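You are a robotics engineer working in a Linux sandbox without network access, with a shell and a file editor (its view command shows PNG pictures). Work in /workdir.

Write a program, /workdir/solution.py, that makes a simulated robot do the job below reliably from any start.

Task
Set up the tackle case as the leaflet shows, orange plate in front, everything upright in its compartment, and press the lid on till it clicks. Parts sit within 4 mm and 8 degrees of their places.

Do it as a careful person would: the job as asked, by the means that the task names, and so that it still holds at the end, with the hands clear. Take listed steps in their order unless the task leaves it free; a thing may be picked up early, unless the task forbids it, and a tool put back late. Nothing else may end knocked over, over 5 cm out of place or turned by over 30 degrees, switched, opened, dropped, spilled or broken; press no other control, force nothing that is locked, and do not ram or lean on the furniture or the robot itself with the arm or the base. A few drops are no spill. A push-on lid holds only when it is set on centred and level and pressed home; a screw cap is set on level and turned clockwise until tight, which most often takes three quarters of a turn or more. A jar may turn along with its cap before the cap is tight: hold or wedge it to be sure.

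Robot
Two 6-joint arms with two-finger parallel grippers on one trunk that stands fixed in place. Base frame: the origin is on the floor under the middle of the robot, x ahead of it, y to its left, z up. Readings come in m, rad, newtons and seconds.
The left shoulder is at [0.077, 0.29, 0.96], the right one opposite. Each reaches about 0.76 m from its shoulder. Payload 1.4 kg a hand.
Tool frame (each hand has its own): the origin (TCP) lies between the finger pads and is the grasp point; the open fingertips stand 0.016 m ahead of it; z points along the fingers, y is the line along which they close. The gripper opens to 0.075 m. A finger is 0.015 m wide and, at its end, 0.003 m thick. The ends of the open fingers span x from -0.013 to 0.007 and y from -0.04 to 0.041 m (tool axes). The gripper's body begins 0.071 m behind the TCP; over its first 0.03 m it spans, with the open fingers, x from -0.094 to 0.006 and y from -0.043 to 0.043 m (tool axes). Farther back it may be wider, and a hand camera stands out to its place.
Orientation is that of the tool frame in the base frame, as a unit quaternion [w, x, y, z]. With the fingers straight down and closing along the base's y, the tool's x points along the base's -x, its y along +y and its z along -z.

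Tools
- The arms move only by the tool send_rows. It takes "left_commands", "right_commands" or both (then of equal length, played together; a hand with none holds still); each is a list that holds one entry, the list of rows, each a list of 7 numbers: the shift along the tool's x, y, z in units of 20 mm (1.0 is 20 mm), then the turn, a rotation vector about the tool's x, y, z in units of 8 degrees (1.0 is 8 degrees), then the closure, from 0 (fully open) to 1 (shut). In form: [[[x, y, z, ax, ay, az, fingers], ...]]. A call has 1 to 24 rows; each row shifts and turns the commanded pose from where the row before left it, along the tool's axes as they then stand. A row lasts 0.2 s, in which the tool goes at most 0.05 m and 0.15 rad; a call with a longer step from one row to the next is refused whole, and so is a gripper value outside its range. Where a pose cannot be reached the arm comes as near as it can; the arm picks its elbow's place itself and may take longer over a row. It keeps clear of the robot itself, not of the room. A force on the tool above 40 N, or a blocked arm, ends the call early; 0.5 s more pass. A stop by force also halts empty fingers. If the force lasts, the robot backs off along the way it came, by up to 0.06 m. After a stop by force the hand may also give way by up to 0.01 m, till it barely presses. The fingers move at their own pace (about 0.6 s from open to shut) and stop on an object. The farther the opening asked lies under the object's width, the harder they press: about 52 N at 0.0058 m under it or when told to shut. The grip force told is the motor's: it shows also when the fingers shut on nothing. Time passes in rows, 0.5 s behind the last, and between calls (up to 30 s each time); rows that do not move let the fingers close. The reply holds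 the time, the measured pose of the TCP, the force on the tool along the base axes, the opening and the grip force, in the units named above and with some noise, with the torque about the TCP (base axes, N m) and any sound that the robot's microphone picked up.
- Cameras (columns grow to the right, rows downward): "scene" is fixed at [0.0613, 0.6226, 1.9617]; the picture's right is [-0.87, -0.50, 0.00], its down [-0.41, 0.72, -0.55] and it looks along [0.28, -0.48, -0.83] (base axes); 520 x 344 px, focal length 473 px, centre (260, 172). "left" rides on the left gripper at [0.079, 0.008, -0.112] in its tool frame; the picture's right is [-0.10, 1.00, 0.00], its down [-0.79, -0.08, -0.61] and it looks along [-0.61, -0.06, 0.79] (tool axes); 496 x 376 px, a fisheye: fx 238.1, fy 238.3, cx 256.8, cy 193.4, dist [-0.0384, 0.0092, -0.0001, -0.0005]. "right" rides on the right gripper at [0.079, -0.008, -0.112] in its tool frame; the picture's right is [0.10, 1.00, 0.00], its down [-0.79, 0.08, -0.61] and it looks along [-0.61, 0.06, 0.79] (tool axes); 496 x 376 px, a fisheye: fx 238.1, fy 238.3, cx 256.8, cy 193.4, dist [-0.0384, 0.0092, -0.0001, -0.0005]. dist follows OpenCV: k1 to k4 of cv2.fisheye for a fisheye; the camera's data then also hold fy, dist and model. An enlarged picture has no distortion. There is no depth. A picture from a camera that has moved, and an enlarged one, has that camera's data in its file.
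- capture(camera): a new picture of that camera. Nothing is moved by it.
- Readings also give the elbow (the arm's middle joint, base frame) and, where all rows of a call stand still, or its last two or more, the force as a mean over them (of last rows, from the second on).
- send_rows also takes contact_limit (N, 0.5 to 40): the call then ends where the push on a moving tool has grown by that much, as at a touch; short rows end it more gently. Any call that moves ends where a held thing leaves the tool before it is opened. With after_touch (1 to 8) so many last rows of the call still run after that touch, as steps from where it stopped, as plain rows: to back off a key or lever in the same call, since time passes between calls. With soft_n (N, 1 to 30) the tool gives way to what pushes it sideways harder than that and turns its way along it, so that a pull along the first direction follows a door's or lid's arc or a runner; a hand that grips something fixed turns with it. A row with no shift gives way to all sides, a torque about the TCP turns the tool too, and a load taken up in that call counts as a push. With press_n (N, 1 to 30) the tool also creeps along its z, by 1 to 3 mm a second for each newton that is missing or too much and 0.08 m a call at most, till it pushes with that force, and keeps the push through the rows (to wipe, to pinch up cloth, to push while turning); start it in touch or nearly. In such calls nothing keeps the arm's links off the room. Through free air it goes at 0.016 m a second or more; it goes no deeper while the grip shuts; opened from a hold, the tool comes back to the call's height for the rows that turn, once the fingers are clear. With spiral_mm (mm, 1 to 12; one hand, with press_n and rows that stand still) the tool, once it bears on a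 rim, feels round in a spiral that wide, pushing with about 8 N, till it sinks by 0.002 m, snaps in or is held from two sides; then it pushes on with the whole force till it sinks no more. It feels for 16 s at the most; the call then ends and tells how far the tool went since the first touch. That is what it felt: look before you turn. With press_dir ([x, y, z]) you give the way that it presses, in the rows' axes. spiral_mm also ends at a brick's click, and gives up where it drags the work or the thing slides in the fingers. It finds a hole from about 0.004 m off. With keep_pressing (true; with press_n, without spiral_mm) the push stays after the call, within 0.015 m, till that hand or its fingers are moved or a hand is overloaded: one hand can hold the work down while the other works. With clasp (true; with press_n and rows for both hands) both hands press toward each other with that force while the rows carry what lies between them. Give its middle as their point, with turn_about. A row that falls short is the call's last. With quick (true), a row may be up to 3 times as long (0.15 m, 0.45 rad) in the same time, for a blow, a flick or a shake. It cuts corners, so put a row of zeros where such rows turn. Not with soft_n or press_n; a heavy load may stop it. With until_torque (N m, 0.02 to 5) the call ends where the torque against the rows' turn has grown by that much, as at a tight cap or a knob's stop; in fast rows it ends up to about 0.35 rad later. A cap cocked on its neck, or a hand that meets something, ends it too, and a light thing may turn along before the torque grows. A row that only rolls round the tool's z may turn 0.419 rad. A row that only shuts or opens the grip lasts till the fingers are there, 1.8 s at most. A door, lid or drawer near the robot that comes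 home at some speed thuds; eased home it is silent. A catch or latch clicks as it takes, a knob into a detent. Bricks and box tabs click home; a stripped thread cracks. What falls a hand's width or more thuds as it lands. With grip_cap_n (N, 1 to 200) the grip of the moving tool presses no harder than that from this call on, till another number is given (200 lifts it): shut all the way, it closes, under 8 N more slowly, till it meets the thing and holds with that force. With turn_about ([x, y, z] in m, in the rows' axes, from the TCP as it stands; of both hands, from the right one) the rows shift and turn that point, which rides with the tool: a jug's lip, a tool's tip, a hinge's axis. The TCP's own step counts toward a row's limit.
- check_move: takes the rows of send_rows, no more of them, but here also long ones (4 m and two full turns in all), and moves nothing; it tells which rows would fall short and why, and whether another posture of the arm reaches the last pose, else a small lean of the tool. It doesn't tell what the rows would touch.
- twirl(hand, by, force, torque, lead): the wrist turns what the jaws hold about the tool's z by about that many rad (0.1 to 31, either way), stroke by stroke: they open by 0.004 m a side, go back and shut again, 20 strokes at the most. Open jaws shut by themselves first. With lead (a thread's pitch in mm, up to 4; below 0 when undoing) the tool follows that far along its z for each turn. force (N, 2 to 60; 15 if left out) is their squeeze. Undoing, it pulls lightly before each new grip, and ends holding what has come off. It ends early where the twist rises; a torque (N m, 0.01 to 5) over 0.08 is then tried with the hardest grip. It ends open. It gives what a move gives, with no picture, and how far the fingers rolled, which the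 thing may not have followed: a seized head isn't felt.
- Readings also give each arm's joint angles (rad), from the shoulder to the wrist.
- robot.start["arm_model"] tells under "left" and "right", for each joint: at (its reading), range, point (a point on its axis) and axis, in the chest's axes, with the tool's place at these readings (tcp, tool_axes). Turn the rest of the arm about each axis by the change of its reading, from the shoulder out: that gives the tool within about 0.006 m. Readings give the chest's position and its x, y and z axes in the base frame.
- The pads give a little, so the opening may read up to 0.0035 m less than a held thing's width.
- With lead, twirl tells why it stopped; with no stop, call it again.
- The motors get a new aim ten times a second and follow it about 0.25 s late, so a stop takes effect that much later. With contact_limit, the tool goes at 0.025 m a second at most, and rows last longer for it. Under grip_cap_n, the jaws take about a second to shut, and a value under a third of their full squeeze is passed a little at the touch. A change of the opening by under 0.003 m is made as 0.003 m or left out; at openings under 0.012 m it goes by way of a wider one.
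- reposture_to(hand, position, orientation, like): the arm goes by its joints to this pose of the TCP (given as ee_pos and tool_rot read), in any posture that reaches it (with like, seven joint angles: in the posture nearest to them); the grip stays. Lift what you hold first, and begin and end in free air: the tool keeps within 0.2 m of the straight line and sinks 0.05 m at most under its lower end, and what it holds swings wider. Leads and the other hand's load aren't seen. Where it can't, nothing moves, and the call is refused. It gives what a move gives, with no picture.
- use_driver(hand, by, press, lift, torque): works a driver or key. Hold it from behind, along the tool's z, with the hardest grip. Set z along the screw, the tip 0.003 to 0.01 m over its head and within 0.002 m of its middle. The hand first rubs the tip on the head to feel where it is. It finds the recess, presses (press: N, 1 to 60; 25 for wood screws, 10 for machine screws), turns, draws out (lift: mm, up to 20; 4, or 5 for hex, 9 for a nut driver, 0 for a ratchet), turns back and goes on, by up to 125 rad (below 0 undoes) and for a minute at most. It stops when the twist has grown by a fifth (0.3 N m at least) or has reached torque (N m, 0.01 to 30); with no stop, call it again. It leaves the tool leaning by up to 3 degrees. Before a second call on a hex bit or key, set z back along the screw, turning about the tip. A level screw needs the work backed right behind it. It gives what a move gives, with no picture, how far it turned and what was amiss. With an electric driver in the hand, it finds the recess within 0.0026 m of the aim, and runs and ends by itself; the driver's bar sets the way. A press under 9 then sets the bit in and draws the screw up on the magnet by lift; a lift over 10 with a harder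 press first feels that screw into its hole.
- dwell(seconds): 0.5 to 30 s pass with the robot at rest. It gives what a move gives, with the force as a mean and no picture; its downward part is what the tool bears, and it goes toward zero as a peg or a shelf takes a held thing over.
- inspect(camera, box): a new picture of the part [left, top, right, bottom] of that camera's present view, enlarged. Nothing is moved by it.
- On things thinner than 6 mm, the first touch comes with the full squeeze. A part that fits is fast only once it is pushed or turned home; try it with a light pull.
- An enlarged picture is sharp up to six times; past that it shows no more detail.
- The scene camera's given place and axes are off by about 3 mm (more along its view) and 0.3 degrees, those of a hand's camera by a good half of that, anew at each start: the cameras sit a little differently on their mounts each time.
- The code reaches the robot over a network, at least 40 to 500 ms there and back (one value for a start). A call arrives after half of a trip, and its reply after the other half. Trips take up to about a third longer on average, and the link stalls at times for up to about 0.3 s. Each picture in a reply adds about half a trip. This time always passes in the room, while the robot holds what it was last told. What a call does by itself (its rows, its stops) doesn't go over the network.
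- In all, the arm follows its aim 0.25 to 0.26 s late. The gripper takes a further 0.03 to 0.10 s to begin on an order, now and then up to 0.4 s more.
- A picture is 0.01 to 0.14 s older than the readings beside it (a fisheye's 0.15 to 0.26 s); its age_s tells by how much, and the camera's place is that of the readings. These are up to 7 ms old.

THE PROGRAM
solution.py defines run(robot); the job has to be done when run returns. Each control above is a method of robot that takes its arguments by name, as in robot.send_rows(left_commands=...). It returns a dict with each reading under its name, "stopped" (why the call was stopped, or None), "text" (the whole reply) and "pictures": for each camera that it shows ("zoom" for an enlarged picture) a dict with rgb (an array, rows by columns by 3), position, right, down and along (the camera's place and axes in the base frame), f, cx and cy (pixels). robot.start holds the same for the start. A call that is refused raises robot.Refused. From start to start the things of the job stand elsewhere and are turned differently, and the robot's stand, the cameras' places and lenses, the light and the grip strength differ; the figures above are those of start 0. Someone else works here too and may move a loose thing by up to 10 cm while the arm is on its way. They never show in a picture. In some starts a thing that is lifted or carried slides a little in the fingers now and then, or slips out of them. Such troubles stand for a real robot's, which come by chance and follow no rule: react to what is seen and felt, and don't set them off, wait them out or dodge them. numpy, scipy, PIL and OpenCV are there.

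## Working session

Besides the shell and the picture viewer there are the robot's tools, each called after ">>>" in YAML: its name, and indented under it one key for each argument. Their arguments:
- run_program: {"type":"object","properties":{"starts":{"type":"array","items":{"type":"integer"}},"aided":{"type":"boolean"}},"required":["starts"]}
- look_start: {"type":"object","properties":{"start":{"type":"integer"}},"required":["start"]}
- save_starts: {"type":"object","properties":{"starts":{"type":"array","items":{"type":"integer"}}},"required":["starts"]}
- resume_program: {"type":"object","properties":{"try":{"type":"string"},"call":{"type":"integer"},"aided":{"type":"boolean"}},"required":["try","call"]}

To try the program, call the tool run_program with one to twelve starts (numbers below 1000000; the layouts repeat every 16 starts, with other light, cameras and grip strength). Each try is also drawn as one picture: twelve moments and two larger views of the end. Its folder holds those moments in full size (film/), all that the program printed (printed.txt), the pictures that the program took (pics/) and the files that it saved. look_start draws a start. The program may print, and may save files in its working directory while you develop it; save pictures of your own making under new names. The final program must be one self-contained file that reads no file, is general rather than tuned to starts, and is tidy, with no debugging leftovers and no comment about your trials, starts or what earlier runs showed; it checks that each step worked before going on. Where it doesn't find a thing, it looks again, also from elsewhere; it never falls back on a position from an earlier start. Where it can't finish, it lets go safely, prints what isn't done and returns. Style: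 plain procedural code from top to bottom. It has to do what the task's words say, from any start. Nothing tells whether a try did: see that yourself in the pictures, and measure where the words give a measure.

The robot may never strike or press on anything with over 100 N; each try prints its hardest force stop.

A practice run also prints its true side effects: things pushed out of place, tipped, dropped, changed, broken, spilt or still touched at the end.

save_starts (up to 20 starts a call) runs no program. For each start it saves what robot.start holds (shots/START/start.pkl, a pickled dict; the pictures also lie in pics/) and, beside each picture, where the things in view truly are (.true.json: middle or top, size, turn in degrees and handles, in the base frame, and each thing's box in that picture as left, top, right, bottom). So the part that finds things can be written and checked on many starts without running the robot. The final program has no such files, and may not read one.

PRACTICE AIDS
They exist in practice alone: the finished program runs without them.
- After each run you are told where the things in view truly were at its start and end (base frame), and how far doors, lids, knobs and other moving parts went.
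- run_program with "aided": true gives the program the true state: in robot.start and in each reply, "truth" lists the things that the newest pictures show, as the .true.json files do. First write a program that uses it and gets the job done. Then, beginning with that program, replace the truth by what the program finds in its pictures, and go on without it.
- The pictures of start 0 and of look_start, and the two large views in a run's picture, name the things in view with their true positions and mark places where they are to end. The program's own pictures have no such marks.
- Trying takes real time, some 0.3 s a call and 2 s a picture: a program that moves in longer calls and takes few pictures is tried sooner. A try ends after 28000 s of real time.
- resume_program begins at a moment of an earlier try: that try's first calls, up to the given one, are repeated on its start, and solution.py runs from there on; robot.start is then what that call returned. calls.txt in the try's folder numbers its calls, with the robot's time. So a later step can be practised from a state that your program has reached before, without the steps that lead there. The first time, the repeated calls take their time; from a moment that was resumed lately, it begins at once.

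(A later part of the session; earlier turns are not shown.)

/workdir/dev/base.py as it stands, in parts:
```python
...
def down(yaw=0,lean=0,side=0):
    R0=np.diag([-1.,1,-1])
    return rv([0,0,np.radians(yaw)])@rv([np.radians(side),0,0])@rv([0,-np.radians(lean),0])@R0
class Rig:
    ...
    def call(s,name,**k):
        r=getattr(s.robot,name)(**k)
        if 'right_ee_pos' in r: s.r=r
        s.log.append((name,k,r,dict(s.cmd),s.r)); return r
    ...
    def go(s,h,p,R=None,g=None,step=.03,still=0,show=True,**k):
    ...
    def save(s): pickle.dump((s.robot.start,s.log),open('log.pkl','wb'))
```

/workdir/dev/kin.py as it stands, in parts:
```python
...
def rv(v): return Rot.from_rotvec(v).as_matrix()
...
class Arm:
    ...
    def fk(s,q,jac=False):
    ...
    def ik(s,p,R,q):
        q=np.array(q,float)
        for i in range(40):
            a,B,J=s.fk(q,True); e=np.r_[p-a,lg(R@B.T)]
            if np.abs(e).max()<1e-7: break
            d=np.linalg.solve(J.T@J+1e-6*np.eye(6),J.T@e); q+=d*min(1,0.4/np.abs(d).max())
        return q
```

```bash
cd /workdir; cat $(ls -d runs/* | tail -1)/printed.txt | sed 's/  */ /g; s/\[ /[/g'
```

```text
 2.0 [0.45 -0.2 0.88] e [-0.7 2.6 5.2] [0.5 -0.5 0.2] F [-0.4, 0.1, 1.1] q [0.264 0.391 1.735 0.668 1.651 0.248] dq [-4 15 -1 -5 8 -3] 0.0749 None
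 2.7 [0.45 -0.2 0.88] e [-0.7 2.3 5.2] [0.5 -0.5 0.2] F [0.4, 0.8, 1.0] q [0.264 0.391 1.735 0.668 1.653 0.248] dq [-4 15 -1 -5 6 -3] 0.0749 None
 3.5 [0.45 -0.2 0.88] e [-0.7 2.2 5.1] [0.5 -0.5 0.2] F [0.0, 0.2, 1.2] q [0.264 0.391 1.735 0.668 1.653 0.248] dq [-4 15 -1 -5 6 -3] 0.0749 None
 5.0 [0.45 -0.2 0.88] e [-0.8 2.2 5. ] [0.6 -0.4 0.1] F [-0.8, 0.3, 1.6] q [0.264 0.391 1.735 0.668 1.653 0.248] dq [-4 15 -1 -5 6 -3] 0.0749 None
axis 0
 5.8 [0.451 -0.2 0.88 ] e [-2. 1.7 3.2] [0.4 -0.2 0.2] F [-1.8, 0.1, 0.4] q [0.262 0.396 1.735 0.667 1.653 0.246] dq [-2 14 -6 -2 6 -1] 0.0749 None
 6.6 [0.452 -0.2 0.88 ] e [-3. 0.7 2.1] [0.3 -0. 0.2] F [-2.7, -0.7, -0.4] q [0.26 0.398 1.735 0.667 1.653 0.244] dq [-1 15 -11 -1 5 0] 0.0749 None
 7.3 [0.453 -0.2 0.88 ] e [-3.7 0.8 0.7] [0.3 0.2 0.2] F [-3.7, 0.5, -0.6] q [0.26 0.405 1.733 0.667 1.653 0.244] dq [-2 11 -14 1 5 0] 0.0749 None
 8.1 [0.454 -0.2 0.88 ] e [-3.1 0.4 0. ] [0.3 0.1 0.2] F [-4.5, -1.3, 0.0] q [0.258 0.41 1.726 0.667 1.653 0.244] dq [0 10 -12 2 5 -1] 0.0749 None
 8.8 [0.455 -0.2 0.88 ] e [-2.3 1. 0.9] [0.3 -0. 0.2] F [-4.4, -0.8, 0.1] q [0.258 0.414 1.719 0.668 1.653 0.244] dq [-1 9 -10 3 5 -2] 0.0749 None
 9.6 [0.454 -0.2 0.88 ] e [-1.2 1. 1. ] [0.3 -0.1 0.2] F [-4.6, -1.2, -0.6] q [0.258 0.414 1.719 0.668 1.653 0.244] dq [0 6 -5 1 5 -1] 0.0749 None
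 10.4 [0.453 -0.2 0.88 ] e [-0.2 1. 1.2] [0.3 -0.1 0.2] F [-1.1, -1.4, -0.6] q [0.258 0.414 1.719 0.668 1.653 0.244] dq [0 2 0 0 5 0] 0.0749 None
 11.1 [0.452 -0.2 0.88 ] e [0.8 1.2 1.3] [0.3 -0.1 0.2] F [0.1, 1.1, 0.2] q [0.26 0.414 1.717 0.668 1.653 0.244] dq [-1 -1 7 -2 5 0] 0.0749 None
 12.0 [0.451 -0.2 0.88 ] e [1.8 1.9 1.4] [0.4 -0.1 0.2] F [2.1, 0.5, 0.7] q [0.26 0.414 1.717 0.668 1.653 0.244] dq [0 -4 12 -3 6 1] 0.0749 None
 12.8 [0.45 -0.2 0.88] e [1.4 1.8 0.2] [0.3 0.2 0.2] F [3.2, 1.1, 0.5] q [0.262 0.414 1.723 0.67 1.653 0.244] dq [-2 -8 11 -7 6 1] 0.0749 None
 13.5 [0.449 -0.2 0.88 ] e [2.3 1.8 0.1] [0.3 0.2 0.2] F [2.6, 0.2, 0.1] q [0.262 0.414 1.723 0.67 1.653 0.244] dq [-1 -11 16 -8 6 2] 0.0749 None
 14.3 [0.448 -0.2 0.88 ] e [2. 1.5 -0.8] [0.3 0.4 0.3] F [2.9, 0.7, 0.6] q [0.262 0.414 1.726 0.67 1.653 0.244] dq [0 -15 18 -9 6 3] 0.0749 None
 15.0 [0.447 -0.2 0.88 ] e [0.2 0.6 -3.1] [0.1 0.8 0.2] F [4.8, 1.6, 0.0] q [0.262 0.412 1.735 0.67 1.653 0.244] dq [0 -16 14 -11 7 3] 0.0749 None
 15.8 [0.45 -0.2 0.88] e [-2.9 0.4 -3.6] [0.1 0.9 0.2] F [-2.0, -0.2, -1.4] q [0.262 0.414 1.735 0.668 1.653 0.244] dq [-2 -8 -1 -5 6 1] 0.0749 None
 16.6 [0.453 -0.2 0.88 ] e [-2.5 0.6 -0.8] [0.3 0.4 0.2] F [-2.9, -0.9, -1.2] q [0.26 0.414 1.726 0.668 1.653 0.244] dq [-2 2 -7 0 5 0] 0.0749 None
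 17.3 [0.45 -0.2 0.88] e [0.6 0.8 -0.6] [0.3 0.3 0.2] F [-0.6, -0.1, -0.5] q [0.26 0.414 1.726 0.668 1.653 0.244] dq [0 -8 8 -5 6 1] 0.0749 None
 18.1 [0.46 -0.2 0.88] e [-1.5 1.2 2.3] [0.3 -0.2 0.2] F [-7.0, -1.2, -0.9] q [0.257 0.431 1.689 0.677 1.651 0.239] dq [-3 10 -6 2 6 0] 0.0749 None
 18.8 [0.45 -0.2 0.88] e [-2.4 0.3 -7.6] [-0.1 1.4 0.1] F [5.9, 0.8, -0.3] q [0.26 0.426 1.731 0.668 1.655 0.246] dq [0 -20 3 -5 4 -1] 0.0749 None
axis 1
 19.6 [0.45 -0.199 0.88 ] e [-2. -0.4 -5.1] [-0. 1. 0.1] F [6.2, 1.6, 1.1] q [0.262 0.421 1.731 0.668 1.655 0.246] dq [1 -14 2 -4 5 2] 0.0749 None
 20.4 [0.45 -0.198 0.88 ] e [-2.2 -1. -5.3] [0. 1. 0.] F [1.3, -0.7, -1.4] q [0.262 0.421 1.731 0.668 1.655 0.248] dq [3 -13 0 -3 6 2] 0.0749 None
 21.1 [0.45 -0.197 0.88 ] e [-2.1 -1.6 -5.1] [0.1 1. 0. ] F [1.7, -0.2, -0.3] q [0.264 0.421 1.731 0.668 1.655 0.25 ] dq [4 -12 -1 -3 6 3] 0.0749 None
 21.9 [0.45 -0.196 0.88 ] e [-2.4 -1.8 -5.3] [0.1 1. 0. ] F [-0.4, 0.1, -0.9] q [0.265 0.421 1.731 0.668 1.655 0.251] dq [5 -11 -3 -2 7 4] 0.0749 None
 22.6 [0.45 -0.195 0.88 ] e [-2.4 -2. -5.2] [0.1 1. 0. ] F [0.0, -1.1, -1.2] q [0.267 0.421 1.731 0.668 1.655 0.253] dq [6 -10 -4 -1 8 4] 0.0749 None
 23.4 [0.45 -0.196 0.88 ] e [-2.4 -1.1 -5.2] [0.1 1. 0. ] F [0.4, 0.7, -0.9] q [0.267 0.421 1.731 0.668 1.655 0.253] dq [3 -11 -3 -2 7 2] 0.0749 None
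 24.2 [0.45 -0.197 0.88 ] e [-2.3 -0.5 -5.2] [0.1 1. 0. ] F [-0.5, -0.6, -0.1] q [0.265 0.421 1.731 0.668 1.655 0.253] dq [3 -12 -1 -3 6 0] 0.0749 None
 24.9 [0.45 -0.198 0.88 ] e [-2.2 0.3 -5. ] [0.1 1. -0.1] F [1.3, 0.8, -0.7] q [0.265 0.421 1.731 0.668 1.655 0.253] dq [0 -13 0 -3 6 -3] 0.0749 None
 25.7 [0.45 -0.199 0.88 ] e [-2.1 0. -4.9] [0.1 1. -0.1] F [0.9, 0.7, -0.7] q [0.264 0.421 1.731 0.668 1.655 0.251] dq [-1 -14 2 -4 5 -3] 0.0749 None
 26.5 [0.45 -0.2 0.88] e [-2.1 1.1 -4.9] [0.1 1. -0.1] F [0.9, -0.1, -1.1] q [0.264 0.421 1.731 0.668 1.655 0.251] dq [-4 -15 3 -5 4 -6] 0.0749 None
 27.2 [0.45 -0.201 0.88 ] e [-1.9 1.6 -4.9] [0.1 1. -0.1] F [0.7, 0.9, -1.2] q [0.262 0.421 1.731 0.668 1.655 0.251] dq [-4 -16 4 -5 3 -8] 0.0749 None
 28.0 [0.45 -0.202 0.88 ] e [-1.6 2.4 -4.6] [0.2 0.9 -0.2] F [4.1, 1.6, -0.7] q [0.26 0.419 1.731 0.668 1.655 0.25 ] dq [-5 -15 6 -6 2 -9] 0.0749 None
 28.7 [0.45 -0.203 0.88 ] e [-1.4 2. -4.9] [0. 1. -0.2] F [1.2, 0.9, -1.3] q [0.258 0.419 1.731 0.668 1.655 0.248] dq [-5 -16 7 -7 1 -10] 0.0749 None
 29.5 [0.45 -0.2 0.88] e [-1.6 0.1 -4.8] [0. 1. -0.2] F [0.2, 0.5, -0.7] q [0.26 0.421 1.731 0.668 1.655 0.25 ] dq [0 -15 3 -5 4 -5] 0.0749 None
 30.3 [0.45 -0.197 0.88 ] e [-2.2 -1.4 -4.8] [0. 1. 0.] F [0.3, -0.3, 0.7] q [0.264 0.421 1.731 0.668 1.655 0.25 ] dq [4 -12 -1 -3 6 3] 0.0749 None
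 31.0 [0.45 -0.2 0.88] e [-1.5 0.1 -4.6] [0.1 0.9 -0.1] F [2.3, 0.5, -0.7] q [0.26 0.419 1.731 0.668 1.655 0.248] dq [0 -13 3 -5 4 -3] 0.0749 None
 31.8 [0.45 -0.19 0.88] e [-1.2 -1.8 -1.7] [0.2 0.7 -0.2] F [-1.5, -2.1, -1.0] q [0.279 0.419 1.719 0.675 1.662 0.267] dq [6 -3 0 -5 5 2] 0.0749 None
 32.6 [0.45 -0.2 0.88] e [0.6 1.9 -1.2] [0. 0.5 -0.1] F [2.4, 1.5, 0.2] q [0.265 0.419 1.719 0.675 1.66 0.253] dq [-5 -13 15 -12 -1 -8] 0.0749 None
axis 2
 33.3 [0.45 -0.2 0.881] e [0.6 1.9 -2.2] [-0.1 0.5 -0.2] F [3.5, 1.4, -0.4] q [0.265 0.419 1.719 0.675 1.66 0.253] dq [-5 -14 13 -8 -1 -8] 0.0749 None
 34.1 [0.45 -0.2 0.882] e [0.6 1.9 -3.2] [-0.1 0.5 -0.2] F [2.6, 0.6, -1.1] q [0.265 0.419 1.719 0.675 1.66 0.253] dq [-5 -15 10 -4 -1 -8] 0.0749 None
 34.8 [0.45 -0.2 0.883] e [0.6 1.9 -4.1] [-0.1 0.5 -0.2] F [2.9, 1.6, -0.2] q [0.265 0.419 1.719 0.675 1.66 0.253] dq [-5 -17 8 -1 -1 -8] 0.0749 None
 35.6 [0.45 -0.2 0.884] e [0.4 2.1 -4.8] [-0.1 0.5 -0.1] F [2.3, 0.8, -0.9] q [0.265 0.419 1.717 0.677 1.66 0.253] dq [-5 -18 7 1 -1 -8] 0.0749 None
 36.4 [0.45 -0.2 0.885] e [-0.4 1.5 -5.8] [-0.1 0.7 -0.1] F [1.9, 0.7, -1.4] q [0.265 0.417 1.717 0.681 1.66 0.253] dq [-5 -17 5 1 -1 -8] 0.0749 None
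 37.1 [0.45 -0.2 0.884] e [-0.3 1.4 -4.5] [-0.1 0.7 -0.2] F [2.7, 1.6, -0.3] q [0.265 0.417 1.717 0.681 1.66 0.253] dq [-5 -16 7 -3 -1 -8] 0.0749 None
 37.9 [0.45 -0.2 0.883] e [-0.4 1.3 -3.6] [-0.1 0.7 -0.2] F [3.1, 1.2, 0.3] q [0.265 0.417 1.719 0.681 1.66 0.253] dq [-5 -15 8 -7 -1 -8] 0.0749 None
 38.7 [0.45 -0.2 0.882] e [-0.6 1.7 -3.1] [-0.1 0.7 -0.1] F [0.3, -0.4, -0.7] q [0.265 0.417 1.719 0.681 1.66 0.253] dq [-5 -13 10 -10 -1 -8] 0.0749 None
 39.4 [0.45 -0.2 0.881] e [-0.3 1.5 -2. ] [-0.1 0.5 -0.2] F [3.1, 0.9, 0.2] q [0.265 0.417 1.719 0.679 1.66 0.253] dq [-5 -12 13 -12 -1 -8] 0.0749 None
 40.2 [0.45 -0.2 0.88] e [-0.7 1.3 -2. ] [-0.1 0.7 -0.2] F [2.6, 1.6, 0.8] q [0.265 0.417 1.724 0.674 1.66 0.253] dq [-5 -11 10 -11 -1 -8] 0.0749 None
 41.0 [0.45 -0.2 0.879] e [-0.2 1.3 -1. ] [-0.1 0.5 -0.2] F [1.8, 0.6, 0.3] q [0.264 0.417 1.724 0.672 1.66 0.253] dq [-4 -10 12 -12 -1 -8] 0.0749 None
 41.7 [0.45 -0.2 0.878] e [-0.3 1.3 -1. ] [-0.1 0.5 -0.2] F [3.2, 1.1, -0.2] q [0.264 0.417 1.728 0.667 1.66 0.253] dq [-4 -8 11 -11 -1 -8] 0.0749 None
 42.5 [0.45 -0.2 0.877] e [0.4 1. -0.2] [0. 0.4 -0.2] F [1.2, -0.3, 0.5] q [0.264 0.419 1.728 0.665 1.66 0.251] dq [-4 -9 13 -13 -1 -6] 0.0749 None
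 43.3 [0.45 -0.2 0.88] e [0.3 1.5 -3.1] [0. 0.4 -0.2] F [-1.9, -1.3, -0.6] q [0.264 0.417 1.728 0.665 1.66 0.253] dq [-4 -11 6 -2 -1 -8] 0.0749 None
 44.1 [0.45 -0.2 0.883] e [-0.6 0.4 -5.9] [-0.1 0.5 -0.2] F [0.6, 0.6, -1.0] q [0.262 0.417 1.728 0.67 1.66 0.251] dq [-2 -15 -1 4 -1 -6] 0.0749 None
 44.9 [0.45 -0.2 0.88] e [-0.4 0.6 -3. ] [-0.1 0.5 -0.2] F [1.8, 0.5, -0.5] q [0.262 0.417 1.728 0.668 1.66 0.251] dq [-2 -11 6 -5 -1 -6] 0.0749 None
 45.6 [0.45 -0.2 0.89] e [-4.4 -0.6 -10.9] [-0.4 1.5 -0.2] F [0.9, 1.3, -2.7] q [0.262 0.414 1.721 0.695 1.66 0.251] dq [-2 -20 -12 5 -1 -6] 0.0749 None
 46.4 [0.45 -0.2 0.88] e [1.4 1.2 -0.3] [0. 0.2 -0.2] F [3.5, 0.9, 0.6] q [0.264 0.415 1.719 0.672 1.66 0.251] dq [-4 -9 15 -9 -1 -6] 0.0749 None
big
 47.7 [0.5 -0.2 0.88] e [-0.1 0.1 2.1] [-0.1 -0.6 -0.4] F [-5.4, -0.8, -0.8] q [0.234 0.576 1.47 0.747 1.656 0.225] dq [-3 10 -9 7 -7 -7] 0.0749 None
 49.1 [0.45 -0.2 0.88] e [-0.3 -0.6 -3.4] [-0.1 0.8 -0.1] F [3.9, 0.9, -0.1] q [0.258 0.421 1.724 0.674 1.658 0.246] dq [2 -15 10 -11 1 -1] 0.0749 None
 50.5 [0.45 -0.15 0.88] e [0.1 0.3 1.2] [0.5 -0.1 -0. ] F [-3.7, -1.9, -1.4] q [0.379 0.461 1.648 0.702 1.691 0.36 ] dq [2 5 -3 3 7 0] 0.0749 None
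 51.8 [0.45 -0.2 0.88] e [-1.7 0.8 -5.1] [-0.5 0.9 -0.4] F [4.3, 1.8, 1.2] q [0.267 0.422 1.73 0.672 1.667 0.258] dq [-7 -16 4 -9 -8 -13] 0.0749 None
 53.2 [0.45 -0.2 0.83] e [0.2 1.8 5.8] [-0.1 -0.7 -0.4] F [0.6, -0.3, 2.2] q [0.267 0.466 1.836 0.489 1.667 0.258] dq [-7 17 0 -5 -8 -13] 0.0749 None
 54.5 [0.45 -0.2 0.88] e [-4.9 -0.4 -8.9] [-0.6 1. -0.5] F [-0.2, 0.0, -1.1] q [0.265 0.417 1.754 0.654 1.667 0.255] dq [-5 -11 -20 9 -8 -10] 0.0749 None
 55.9 [0.45 -0.2 0.93] e [-3.5 -1.3 -10.4] [-0.5 1. -0.3] F [0.3, 1.1, -1.7] q [0.262 0.372 1.616 0.834 1.665 0.251] dq [-2 -11 -23 16 -6 -6] 0.0749 None
 57.3 [0.45 -0.2 0.88] e [1.7 0.5 5.3] [-0.1 -0.8 -0.4] F [-0.8, 0.9, 2.1] q [0.264 0.394 1.73 0.665 1.665 0.253] dq [-4 12 4 -2 -6 -8] 0.0749 None
 58.8 [0.5 -0.3 0.83] e [-4.6 1.5 2.1] [-0.2 0.3 -0.3] F [-6.4, -0.1, 0.8] q [0.005 0.592 1.653 0.553 1.578 0.009] dq [-5 14 -13 -6 -7 -9] 0.0749 None
 59.8 [0.53 -0.3 0.83] e [-0.5 0.8 4.5] [-0.3 -0.5 -0.4] F [-7.7, -0.5, -0.4] q [0.003 0.7 1.464 0.621 1.58 0.009] dq [-3 15 -8 1 -9 -9] 0.0749 None
 60.5 [0.55 -0.3 0.83] e [-0.4 1.2 3.7] [-0.3 -0.5 -0.4] F [-7.1, 0.7, -0.1] q [0.003 0.778 1.328 0.677 1.58 0.009] dq [-3 15 -11 5 -9 -9] 0.0749 None
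 61.3 [0.57 -0.3 0.83] e [0.3 1.4 3.3] [-0.3 -0.6 -0.4] F [-7.9, 1.4, -1.0] q [0.003 0.867 1.171 0.744 1.58 0.01 ] dq [-3 13 -11 8 -9 -10] 0.0749 None
 62.1 [0.58 -0.3 0.83] e [1.4 1.4 4.2] [-0.3 -0.5 -0.5] F [-8.7, 0.4, -0.3] q [0.003 0.922 1.07 0.792 1.58 0.01 ] dq [-3 6 1 1 -9 -10] 0.0749 None
 62.8 [0.59 -0.3 0.83] e [1.2 1.1 4. ] [-0.3 -0.5 -0.5] F [-8.9, 0.8, -1.7] q [0.003 0.972 0.974 0.838 1.58 0.009] dq [-3 10 -2 1 -9 -9] 0.0749 None
 63.6 [0.6 -0.3 0.83] e [-0.7 0.8 1.9] [-0.3 -0. -0.5] F [-11.1, -0.2, -1.7] q [0.003 1.038 0.855 0.899 1.58 0.009] dq [-3 4 4 -7 -9 -9] 0.0749 None
 64.3 [0.61 -0.3 0.83] e [5.1 0.9 5.9] [-0.3 -1.2 -0.5] F [-11.9, 0.0, -1.3] q [0.003 1.115 0.698 0.96 1.58 0.009] dq [-3 -1 21 -1 -9 -9] 0.0749 None
```

```bash
cd /workdir; cat > dev/e3.py <<'EOF'
def run(robot):
    G=Rig(robot)
    T=robot.start['truth']; case=[t for t in T if t['name']=='tackle case'][0]; c=np.array(case['centre'])
    G.go('left',[.25,.45,1.0],down(20,0))
    h='right'
    G.go(h,[.3,-.45,.98],down(-20,0))
    p=robot.start['pictures']['scene']
    d=c-p['position']; z=d@p['along']; u=p['cx']+p['f']*(d@p['right'])/z; v=p['cy']+p['f']*(d@p['down'])/z; w=p['f']*.19/z
    G.call('capture',camera='scene')
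    G.call('inspect',camera='scene',box=[int(u-w),int(v-w*.8),int(u+w),int(v+w*.8)])
    rng=np.random.default_rng(0)
    G.go(h,[.42,-.25,.92],down(0,10))
    n=0
    while n<30:
        P=np.array([rng.uniform(c[0]-.13,c[0]+.02),rng.uniform(c[1]-.16,c[1]+.08),rng.uniform(.825,.9)])
        R=down(rng.uniform(-70,100) if n%2 else rng.uniform(-10,30),rng.uniform(0,28),rng.uniform(-15,15))
        q=G.arm[h].ik(P,R,[.3,.6,1.4,.8,1.57,0]); a,B=G.arm[h].fk(q)
        if np.linalg.norm(a-P)>1e-4 or q[2]<.8 or abs(q[5])>1.95: continue
        G.go(h,P,R,still=2); n+=1
        G.call('capture',camera=h)
        if n<9: G.call('inspect',camera=h,box=[170,60,350,240])
    G.save()
EOF
cat dev/kin.py dev/base.py dev/e3.py > solution.py
```

```text
(no output)
```

>>> run_program:
  starts: [0]
  aided: true

```text
start 0: the program ran to its end; ended at 116 s after 73 calls; force stops 0; side effects: none; picture: runs/007_start0/film.png
truly, at the start (base frame, m): tackle case middle [0.569, -0.122, 0.761], turned -84.0 degrees; divider middle [0.369, -0.329, 0.766], turned -89.0 degrees; divider middle [0.37, -0.365, 0.766], turned -89.0 degrees; divider middle [0.37, -0.401, 0.766], turned -89.0 degrees; divider middle [0.371, -0.437, 0.766], turned -89.0 degrees; divider middle [0.371, -0.473, 0.766], turned -89.0 degrees; divider middle [0.372, -0.509, 0.766], turned -89.0 degrees; gold jigging lure middle [0.381, 0.325, 0.748], turned 135.0 degrees; teal jigging lure middle [0.329, -0.002, 0.748], turned -88.0 degrees; green bait pot middle [0.472, 0.097, 0.752], turned 74.0 degrees; blue line spool middle [0.506, 0.224, 0.749], turned 178.0 degrees; blue line spool middle [0.414, -0.159, 0.749], turned -84.0 degrees; black bait pot middle [0.435, 0.166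, 0.752], turned -60.0 degrees; red bobber middle [0.326, -0.161, 0.757], turned -110.0 degrees; yellow bobber middle [0.612, 0.193, 0.757], turned 51.0 degrees; pink depth weight middle [0.636, 0.101, 0.755], turned 165.0 degrees
truly, at the end (base frame, m): tackle case middle [0.569, -0.122, 0.761], turned -84.0 degrees; divider middle [0.369, -0.329, 0.766], turned -89.0 degrees; divider middle [0.37, -0.365, 0.766], turned -89.0 degrees; divider middle [0.37, -0.401, 0.766], turned -89.0 degrees; divider middle [0.371, -0.437, 0.766], turned -89.0 degrees; divider middle [0.371, -0.473, 0.766], turned -89.0 degrees; divider middle [0.372, -0.509, 0.766], turned -89.0 degrees; gold jigging lure middle [0.381, 0.325, 0.748], turned 135.0 degrees; teal jigging lure middle [0.329, -0.002, 0.748], turned -88.0 degrees; green bait pot middle [0.472, 0.097, 0.752], turned 74.0 degrees; blue line spool middle [0.506, 0.224, 0.749], turned 178.0 degrees; blue line spool middle [0.414, -0.159, 0.749], turned -84.0 degrees; black bait pot middle [0.435, 0.166, 0.752], turned -60.0 degrees; red bobber middle [0.326, -0.161, 0.757], turned -110.0 degrees; yellow bobber middle [0.612, 0.193, 0.757], turned 51.0 degrees; pink depth weight middle [0.636, 0.101, 0.755], turned 165.0 degrees
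0, -0.1] q [0.291 0.873 1.136 0.74  1.616 0.284] dq [ -3 -13   3   0   6   4] 0.0749 None
 71.2 [ 0.5829 -0.1933  0.8664] e [-2.8  3.1  3. ] [ 0.8 -0.2  0.4] F [-6.9, -1.7, -0.5] q [ 0.264  0.873  1.04   0.805  1.735 -0.052] dq [ -3  20 -25  12  14  -4] 0.0749 None
 74.3 [ 0.4405 -0.1944  0.8309] e [ 2.2  0.5 -4. ] [-0.4  0.  -0.1] F [4.8, 0.8, -1.1] q [ 0.257  0.679  1.52   0.871  1.424 -0.443] dq [ -3 -17   8   6  -7  -5] 0.0749 None
 77.3 [ 0.571  -0.087   0.8751] e [-0.4 -1.   4.8] [ 0.2 -0.9  0.3] F [-8.8, -2.4, -2.2] q [ 0.346  0.956  0.848  0.885  1.389 -0.084] dq [  1  29 -38  26   1   6] 0.0749 None
 80.3 [ 0.5681 -0.2227  0.8356] e [-2.2  3.5 -7.6] [0.4 1.1 0.4] F [3.5, 1.0, -1.2] q [ 0.187  0.841  1.248  0.686  1.508 -0.602] dq [ -4 -20   9  -8  10  -2] 0.0749 None
 83.7 [ 0.5257 -0.1375  0.8972] e [-1.7 -1.  -4.3] [-0.1  0.4  0.4] F [-8.9, -3.3, -2.0] q [0.291 0.824 1.005 1.044 1.553 0.428] dq [  2   1 -19  12   3   7] 0.0749 None
 87.7 [ 0.4656 -0.1889  0.8297] e [-1.4 -0.3 -5.4] [ 0.3  1.1 -0.3] F [4.7, 1.7, -0.1] q [ 0.33   0.773  1.372  0.946  1.581 -0.599] dq [  5 -18   9  -7  11   0] 0.0749 None
 90.9 [ 0.57   -0.1686  0.8934] e [-4.1  1.4  4.1] [0.2 0.2 0.9] F [-6.6, -1.6, -0.8] q [ 0.314  0.77   1.121  0.791  1.716 -0.14 ] dq [ -3  20 -20  -2   9  10] 0.0749 None
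 93.8 [ 0.45   -0.2651  0.8902] e [ 0.2  0.1 -2.7] [-0.4  0.2  0.1] F [3.9, 0.3, 0.8] q [ 0.162  0.38   1.744  0.726  1.609 -0.525] dq [-2 -7 -3  4 -4 -1] 0.0749 None
 96.9 [ 0.5401 -0.2057  0.8783] e [-1.2 -0.4  4.1] [-0.3 -1.   0.7] F [-7.1, -0.8, -0.7] q [0.143 0.838 1.025 1.018 1.426 0.019] dq [ -2  23 -29  17  -4  13] 0.0749 None
 100.6 [ 0.4529 -0.1431  0.8398] e [ 1.9 -2.  -3.3] [-0.6 -0.2 -0.3] F [3.9, 1.3, -0.1] q [ 0.316  0.834  1.216  1.121  1.234 -0.827] dq [  3  -6   0  10 -10  -5] 0.0749 None
 104.2 [ 0.4664 -0.0509  0.8851] e [ -7.3  -3.8 -11.3] [-0.5  1.5  0.6] F [0.1, -0.1, -1.5] q [0.55  0.634 1.414 0.733 1.663 0.372] dq [  1  -3 -38  13   9   8] 0.0749 None
 108.0 [ 0.5246 -0.2595  0.8544] e [-1.7  2.6  3.7] [ 0.4 -0.7  0.8] F [-7.7, 0.4, -1.2] q [0.087 0.826 1.126 1.098 1.785 1.065] dq [ -2  25 -32  22   9  10] 0.0749 None
 112.3 [ 0.5026 -0.1413  0.8342] e [-0.1 -2.7  0.5] [-0.2 -0.2 -0.5] F [1.6, -0.5, 1.0] q [ 0.274  0.745  1.386  0.705  1.354 -0.133] dq [  5   8 -11   7  -6  -3] 0.0749 None
 114.8 [ 0.4676 -0.0749  0.8673] e [-2.5 -0.3 -5.5] [0.2 0.6 0.5] F [0.3, 0.7, -0.7] q [0.602 0.653 1.449 0.696 1.908 0.271] dq [  0  -1 -20  16  10   5] 0.0749 None
```

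```bash
cd /workdir; cat > dev/mont.py <<'EOF'
import sys,cv2,numpy as np
def mont(ims,cols,scale=1,out='v/a.png',labels=None):
    ims=[cv2.imread(i) if isinstance(i,str) else i for i in ims]
    ims=[cv2.resize(i,None,fx=scale,fy=scale,interpolation=cv2.INTER_CUBIC if scale>1 else cv2.INTER_AREA) if scale!=1 else i.copy() for i in ims]
    H=max(i.shape[0] for i in ims);W=max(i.shape[1] for i in ims)
    rows=(len(ims)+cols-1)//cols; M=np.zeros((rows*H,cols*W,3),np.uint8)
    for k,i in enumerate(ims):
        if labels: cv2.putText(i,str(labels[k]),(3,14),0,.5,(0,0,0),3);cv2.putText(i,str(labels[k]),(3,14),0,.5,(0,255,255),1)
        M[k//cols*H:k//cols*H+i.shape[0],k%cols*W:k%cols*W+i.shape[1]]=i
    cv2.imwrite(out,M)
if __name__=='__main__':
    fs=sys.argv[3:]; mont(fs,int(sys.argv[1]),float(sys.argv[2]),labels=[f.split('/')[-1][:-4] for f in fs])
EOF
D=$(ls -d runs/* | tail -1); python3 dev/mont.py 3 1.2 $(ls $D/pics/*zoom.png | head -9)
```

```text
(no output)
```

View /workdir/v/a.png

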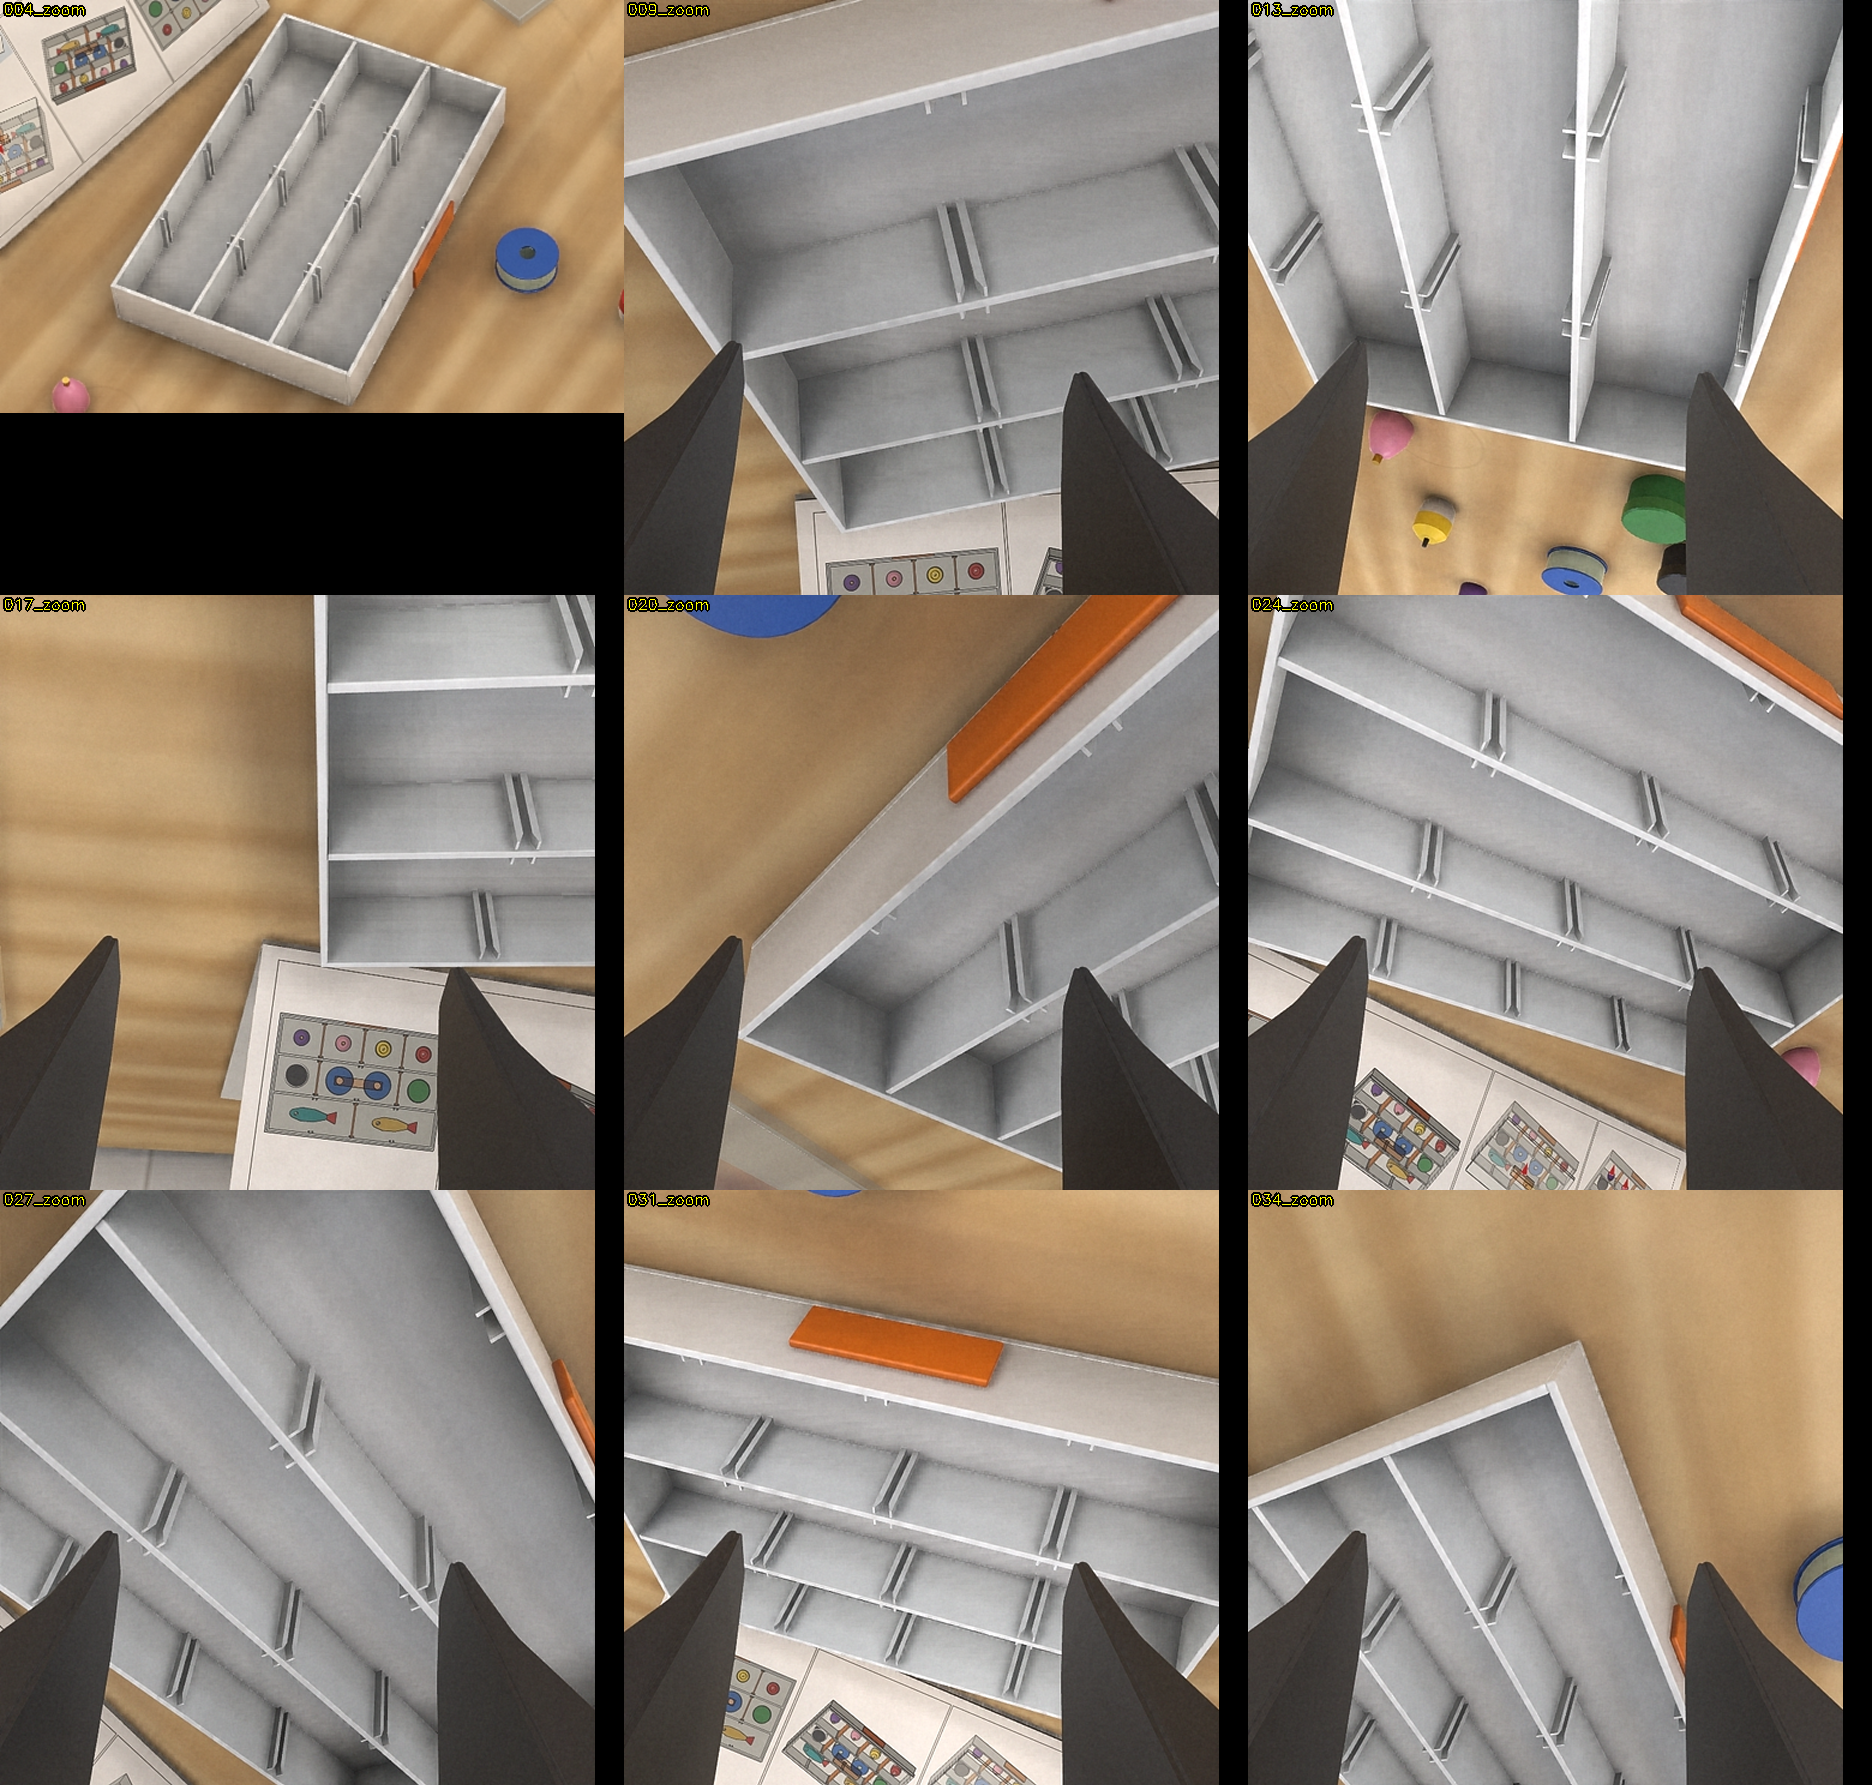

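```bash
cd /workdir; cat > dev/e4.py <<'EOF'
import builtins
def run(robot):
    G=Rig(robot)
    T=robot.start['truth']; case=[t for t in T if t['name']=='tackle case'][0]; c=np.array(case['centre']); yaw=case['yaw']+90
    G.go('left',[.25,.45,1.0],down(20,0),show=False)
    h='right'
    Z=rv([0,0,np.radians(yaw)])
    P=c+Z@[-.031,-.02,0]; R=down(yaw-90,10,-8)
    print(np.round(R[:,2],2))
    G.go(h,[.42,-.25,.92],down(0,10),show=False)
    G.go(h,[*P[:2],.84],R,g=.45,show=False)
    G.call('capture',camera=h)
    G.go(h,[*P[:2],.77],R,step=.01,still=2)
    G.call('capture',camera=h)
    G.go(h,[*P[:2],.77],R,g=1,still=4)
    G.go(h,[*P[:2],.86],R,step=.01,still=4); print(G.r['right_mean force'])
    G.call('capture',camera=h);G.call('capture',camera='scene')
    R2=rv([0,0,np.radians(40)])@R
    G.go(h,[P[0],P[1]-.07,.86],R2,step=.01,still=4)
    G.call('capture',camera=h);G.call('capture',camera='scene')
    G.go(h,[P[0],P[1]-.07,.765],R2,step=.01,still=4)
    G.go(h,[P[0],P[1]-.07,.765],R2,g=.5,still=3,show=False)
    G.go(h,[P[0]-.03,P[1]-.07,.765],R2,still=3,show=False) if 0 else None
    G.go(h,[P[0],P[1]-.07,.88],R2,show=False)
    G.save()
EOF
cat dev/kin.py dev/base.py dev/e4.py > solution.py
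```

```text
(no output)
```

>>> run_program:
  starts: [0]
  aided: true

```text
start 0: the program crashed; ended at 18 s after 8 calls; force stops 0; side effects: none; picture: runs/008_start0/film.png
truly, at the start (base frame, m): tackle case middle [0.569, -0.122, 0.761], turned -84.0 degrees; divider middle [0.369, -0.329, 0.766], turned -89.0 degrees; divider middle [0.37, -0.365, 0.766], turned -89.0 degrees; divider middle [0.37, -0.401, 0.766], turned -89.0 degrees; divider middle [0.371, -0.437, 0.766], turned -89.0 degrees; divider middle [0.371, -0.473, 0.766], turned -89.0 degrees; divider middle [0.372, -0.509, 0.766], turned -89.0 degrees; gold jigging lure middle [0.381, 0.325, 0.748], turned 135.0 degrees; teal jigging lure middle [0.329, -0.002, 0.748], turned -88.0 degrees; green bait pot middle [0.472, 0.097, 0.752], turned 74.0 degrees; blue line spool middle [0.506, 0.224, 0.749], turned 178.0 degrees; blue line spool middle [0.414, -0.159, 0.749], turned -84.0 degrees; black bait pot middle [0.435, 0.166, 0.752], turned -60.0 degrees; red bobber middle [0.326, -0.161, 0.757], turned -110.0 degrees; yellow bobber middle [0.612, 0.193, 0.757], turned 51.0 degrees; pink depth weight middle [0.636, 0.101, 0.755], turned 165.0 degrees
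truly, at the end (base frame, m): tackle case middle [0.569, -0.122, 0.761], turned -84.0 degrees; divider middle [0.369, -0.329, 0.766], turned -89.0 degrees; divider middle [0.37, -0.365, 0.766], turned -89.0 degrees; divider middle [0.37, -0.401, 0.766], turned -89.0 degrees; divider middle [0.371, -0.437, 0.766], turned -89.0 degrees; divider middle [0.371, -0.473, 0.766], turned -89.0 degrees; divider middle [0.372, -0.509, 0.766], turned -89.0 degrees; gold jigging lure middle [0.381, 0.325, 0.748], turned 135.0 degrees; teal jigging lure middle [0.329, -0.002, 0.748], turned -88.0 degrees; green bait pot middle [0.472, 0.097, 0.752], turned 74.0 degrees; blue line spool middle [0.506, 0.224, 0.749], turned 178.0 degrees; blue line spool middle [0.414, -0.159, 0.749], turned -84.0 degrees; black bait pot middle [0.435, 0.166, 0.752], turned -60.0 degrees; red bobber middle [0.326, -0.161, 0.757], turned -110.0 degrees; yellow bobber middle [0.612, 0.193, 0.757], turned 51.0 degrees; pink depth weight middle [0.636, 0.101, 0.755], turned 165.0 degrees
[-0.12 -0.19 -0.98]
 12.2 [ 0.5403 -0.1451  0.77  ] e [-18.  -16.4  29.1] [ 1.  -1.2 12.5] F [5.2, 1.2, 6.6] q [0.258 1.143 0.773 1.33  1.74  1.504] dq [  18  292 -464  235  -21  238] 0.0406 None
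 14.9 [ 0.5403 -0.1451  0.77  ] e [-12.7 -15.   22.2] [ 1.2 -2.3 12.6] F [2.0, -0.1, 1.2] q [0.26  1.154 0.778 1.295 1.74  1.504] dq [  16  281 -469  270  -21  238] 0.0 None
 17.6 [ 0.5403 -0.1451  0.86  ] e [  5.1 -10.4  -1.5] [ 1.9 -7.4 12.6] F [1.8, 0.6, -0.9] q [0.258 1.119 0.579 1.438 1.74  1.504] dq [ 18  17   0 156 -21 238] 0.0 None
Traceback (most recent call last):
  File "solution.py", line 80, in run
    G.go(h,[*P[:2],.86],R,step=.01,still=4); print(G.r['right_mean force'])
                                                   ~~~^^^^^^^^^^^^^^^^^^^^
KeyError: 'right_mean force'
```

```bash
cd /workdir; D=$(ls -d runs/* | tail -1); python3 dev/mont.py 3 1 $(ls $D/pics/*.png | tail -n +4)
```

```text
(no output)
```

View /workdir/v/a.png

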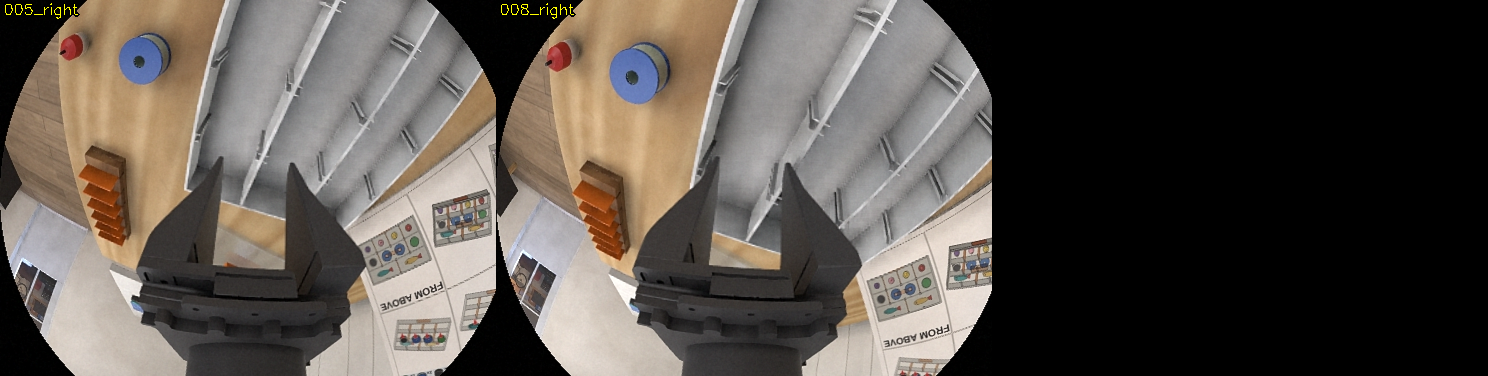

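```bash
cd /workdir; cat > dev/e4.py <<'EOF'
def run(robot):
    G=Rig(robot)
    T=robot.start['truth']; case=[t for t in T if t['name']=='tackle case'][0]; c=np.array(case['centre']); yaw=case['yaw']+90
    G.go('left',[.25,.45,1.0],down(20,0),show=False)
    h='right'
    Z=rv([0,0,np.radians(yaw)])
    P=c+Z@[-.031,-.025,0]; R=down(yaw-80,-12,6)
    R=down(yaw-90,-12,6)
    for z in (.77,.85): print(G.arm[h].ik(np.r_[P[:2],z],R,[.3,.6,1.4,.8,1.57,1.5]))
    G.go(h,[.42,-.25,.92],down(0,10),show=False)
    G.go(h,[*P[:2],.83],R,g=.45,show=False)
    G.call('capture',camera=h)
    G.go(h,[*P[:2],.765],R,step=.01,still=2)
    G.call('capture',camera=h)
    G.go(h,[*P[:2],.765],R,g=1,still=4)
    G.go(h,[*P[:2],.85],R,step=.01,still=4)
    G.call('capture',camera=h);G.call('capture',camera='scene')
    R2=rv([0,0,np.radians(35)])@R
    G.go(h,[P[0]-.02,P[1]-.07,.85],R2,step=.01,still=4)
    G.call('capture',camera=h);G.call('capture',camera='scene')
    G.go(h,[P[0]-.02,P[1]-.07,.765],R2,step=.01,still=4)
    G.go(h,[P[0]-.02,P[1]-.07,.765],R2,g=.5,still=3,show=False)
    G.go(h,[P[0]-.02,P[1]-.07,.88],R2,show=False)
    G.save()
EOF
cat dev/kin.py dev/base.py dev/e4.py > solution.py
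```

```text
(no output)
```

>>> run_program:
  starts: [0]
  aided: true

```text
start 0: the program ran to its end; ended at 32 s after 16 calls; force stops 0; side effects: none; picture: runs/009_start0/film.png
truly, at the start (base frame, m): tackle case middle [0.569, -0.122, 0.761], turned -84.0 degrees; divider middle [0.369, -0.329, 0.766], turned -89.0 degrees; divider middle [0.37, -0.365, 0.766], turned -89.0 degrees; divider middle [0.37, -0.401, 0.766], turned -89.0 degrees; divider middle [0.371, -0.437, 0.766], turned -89.0 degrees; divider middle [0.371, -0.473, 0.766], turned -89.0 degrees; divider middle [0.372, -0.509, 0.766], turned -89.0 degrees; gold jigging lure middle [0.381, 0.325, 0.748], turned 135.0 degrees; teal jigging lure middle [0.329, -0.002, 0.748], turned -88.0 degrees; green bait pot middle [0.472, 0.097, 0.752], turned 74.0 degrees; blue line spool middle [0.506, 0.224, 0.749], turned 178.0 degrees; blue line spool middle [0.414, -0.159, 0.749], turned -84.0 degrees; black bait pot middle [0.435, 0.166, 0.752], turned -60.0 degrees; red bobber middle [0.326, -0.161, 0.757], turned -110.0 degrees; yellow bobber middle [0.612, 0.193, 0.757], turned 51.0 degrees; pink depth weight middle [0.636, 0.101, 0.755], turned 165.0 degrees
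truly, at the end (base frame, m): tackle case middle [0.523, -0.18, 0.772], turned -50.0 degrees; divider middle [0.369, -0.329, 0.766], turned -89.0 degrees; divider middle [0.37, -0.365, 0.766], turned -89.0 degrees; divider middle [0.37, -0.401, 0.766], turned -89.0 degrees; divider middle [0.371, -0.437, 0.766], turned -89.0 degrees; divider middle [0.371, -0.473, 0.766], turned -89.0 degrees; divider middle [0.372, -0.509, 0.766], turned -89.0 degrees; gold jigging lure middle [0.381, 0.325, 0.748], turned 135.0 degrees; teal jigging lure middle [0.329, -0.002, 0.748], turned -88.0 degrees; green bait pot middle [0.472, 0.097, 0.752], turned 74.0 degrees; blue line spool middle [0.506, 0.224, 0.749], turned 178.0 degrees; blue line spool middle [0.412, -0.156, 0.75], turned -84.0 degrees; black bait pot middle [0.435, 0.166, 0.752], turned -60.0 degrees; red bobber middle [0.326, -0.161, 0.757], turned -110.0 degrees; yellow bobber middle [0.612, 0.193, 0.757], turned 51.0 degrees; pink depth weight middle [0.636, 0.101, 0.755], turned 165.0 degrees
[0.14892629 0.99569316 1.25418465 0.77786942 1.36621763 1.6156142 ]
[0.14892629 0.87774351 1.14190028 1.00810344 1.36621763 1.6156142 ]
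 12.5 [ 0.5408 -0.1501  0.765 ] e [ 3.  -2.4  7.8] [-0.3 -0.9 -0.1] F [1.0, -0.1, 1.8] q [0.147 0.988 1.257 0.77  1.374 1.613] dq [ 2 17  0 -5 -8  3] 0.041 None
 15.4 [ 0.5408 -0.1501  0.765 ] e [ 3.7 -1.4  7.6] [-0.3 -1.1  0. ] F [0.9, -0.6, 1.6] q [0.147 0.988 1.257 0.764 1.374 1.613] dq [ 2 17  0  1 -8  3] 0.0074 None
 18.9 [ 0.5408 -0.1501  0.85  ] e [-11.5  -4.7 -25.3] [-1.6  3.5 -0.3] F [-0.2, 0.1, -5.2] q [0.148 0.913 1.169 1.007 1.384 1.62 ] dq [  1 -35 -27   1 -18  -4] 0.0074 None
 23.4 [ 0.5208 -0.2201  0.85  ] e [-0.2 -3.  -7.7] [-2.2  0.1 -0.2] F [-8.1, 0.4, -3.9] q [0.026 1.073 0.798 1.328 1.381 0.869] dq [ -4  -1 -21  21 -37 -10] 0.0074 None
 27.9 [ 0.5208 -0.2201  0.765 ] e [ 1.2 -2.2 12.7] [-0.8 -0.4 -0.4] F [-4.5, -0.4, 3.0] q [0.021 1.138 0.934 1.119 1.356 0.864] dq [  1  25   6 -25 -12  -5] 0.0074 None
```

```bash
cd /workdir; D=$(ls -d runs/* | tail -1); python3 dev/mont.py 3 1 $(ls $D/pics/*.png | tail -n +4)
```

```text
(no output)
```

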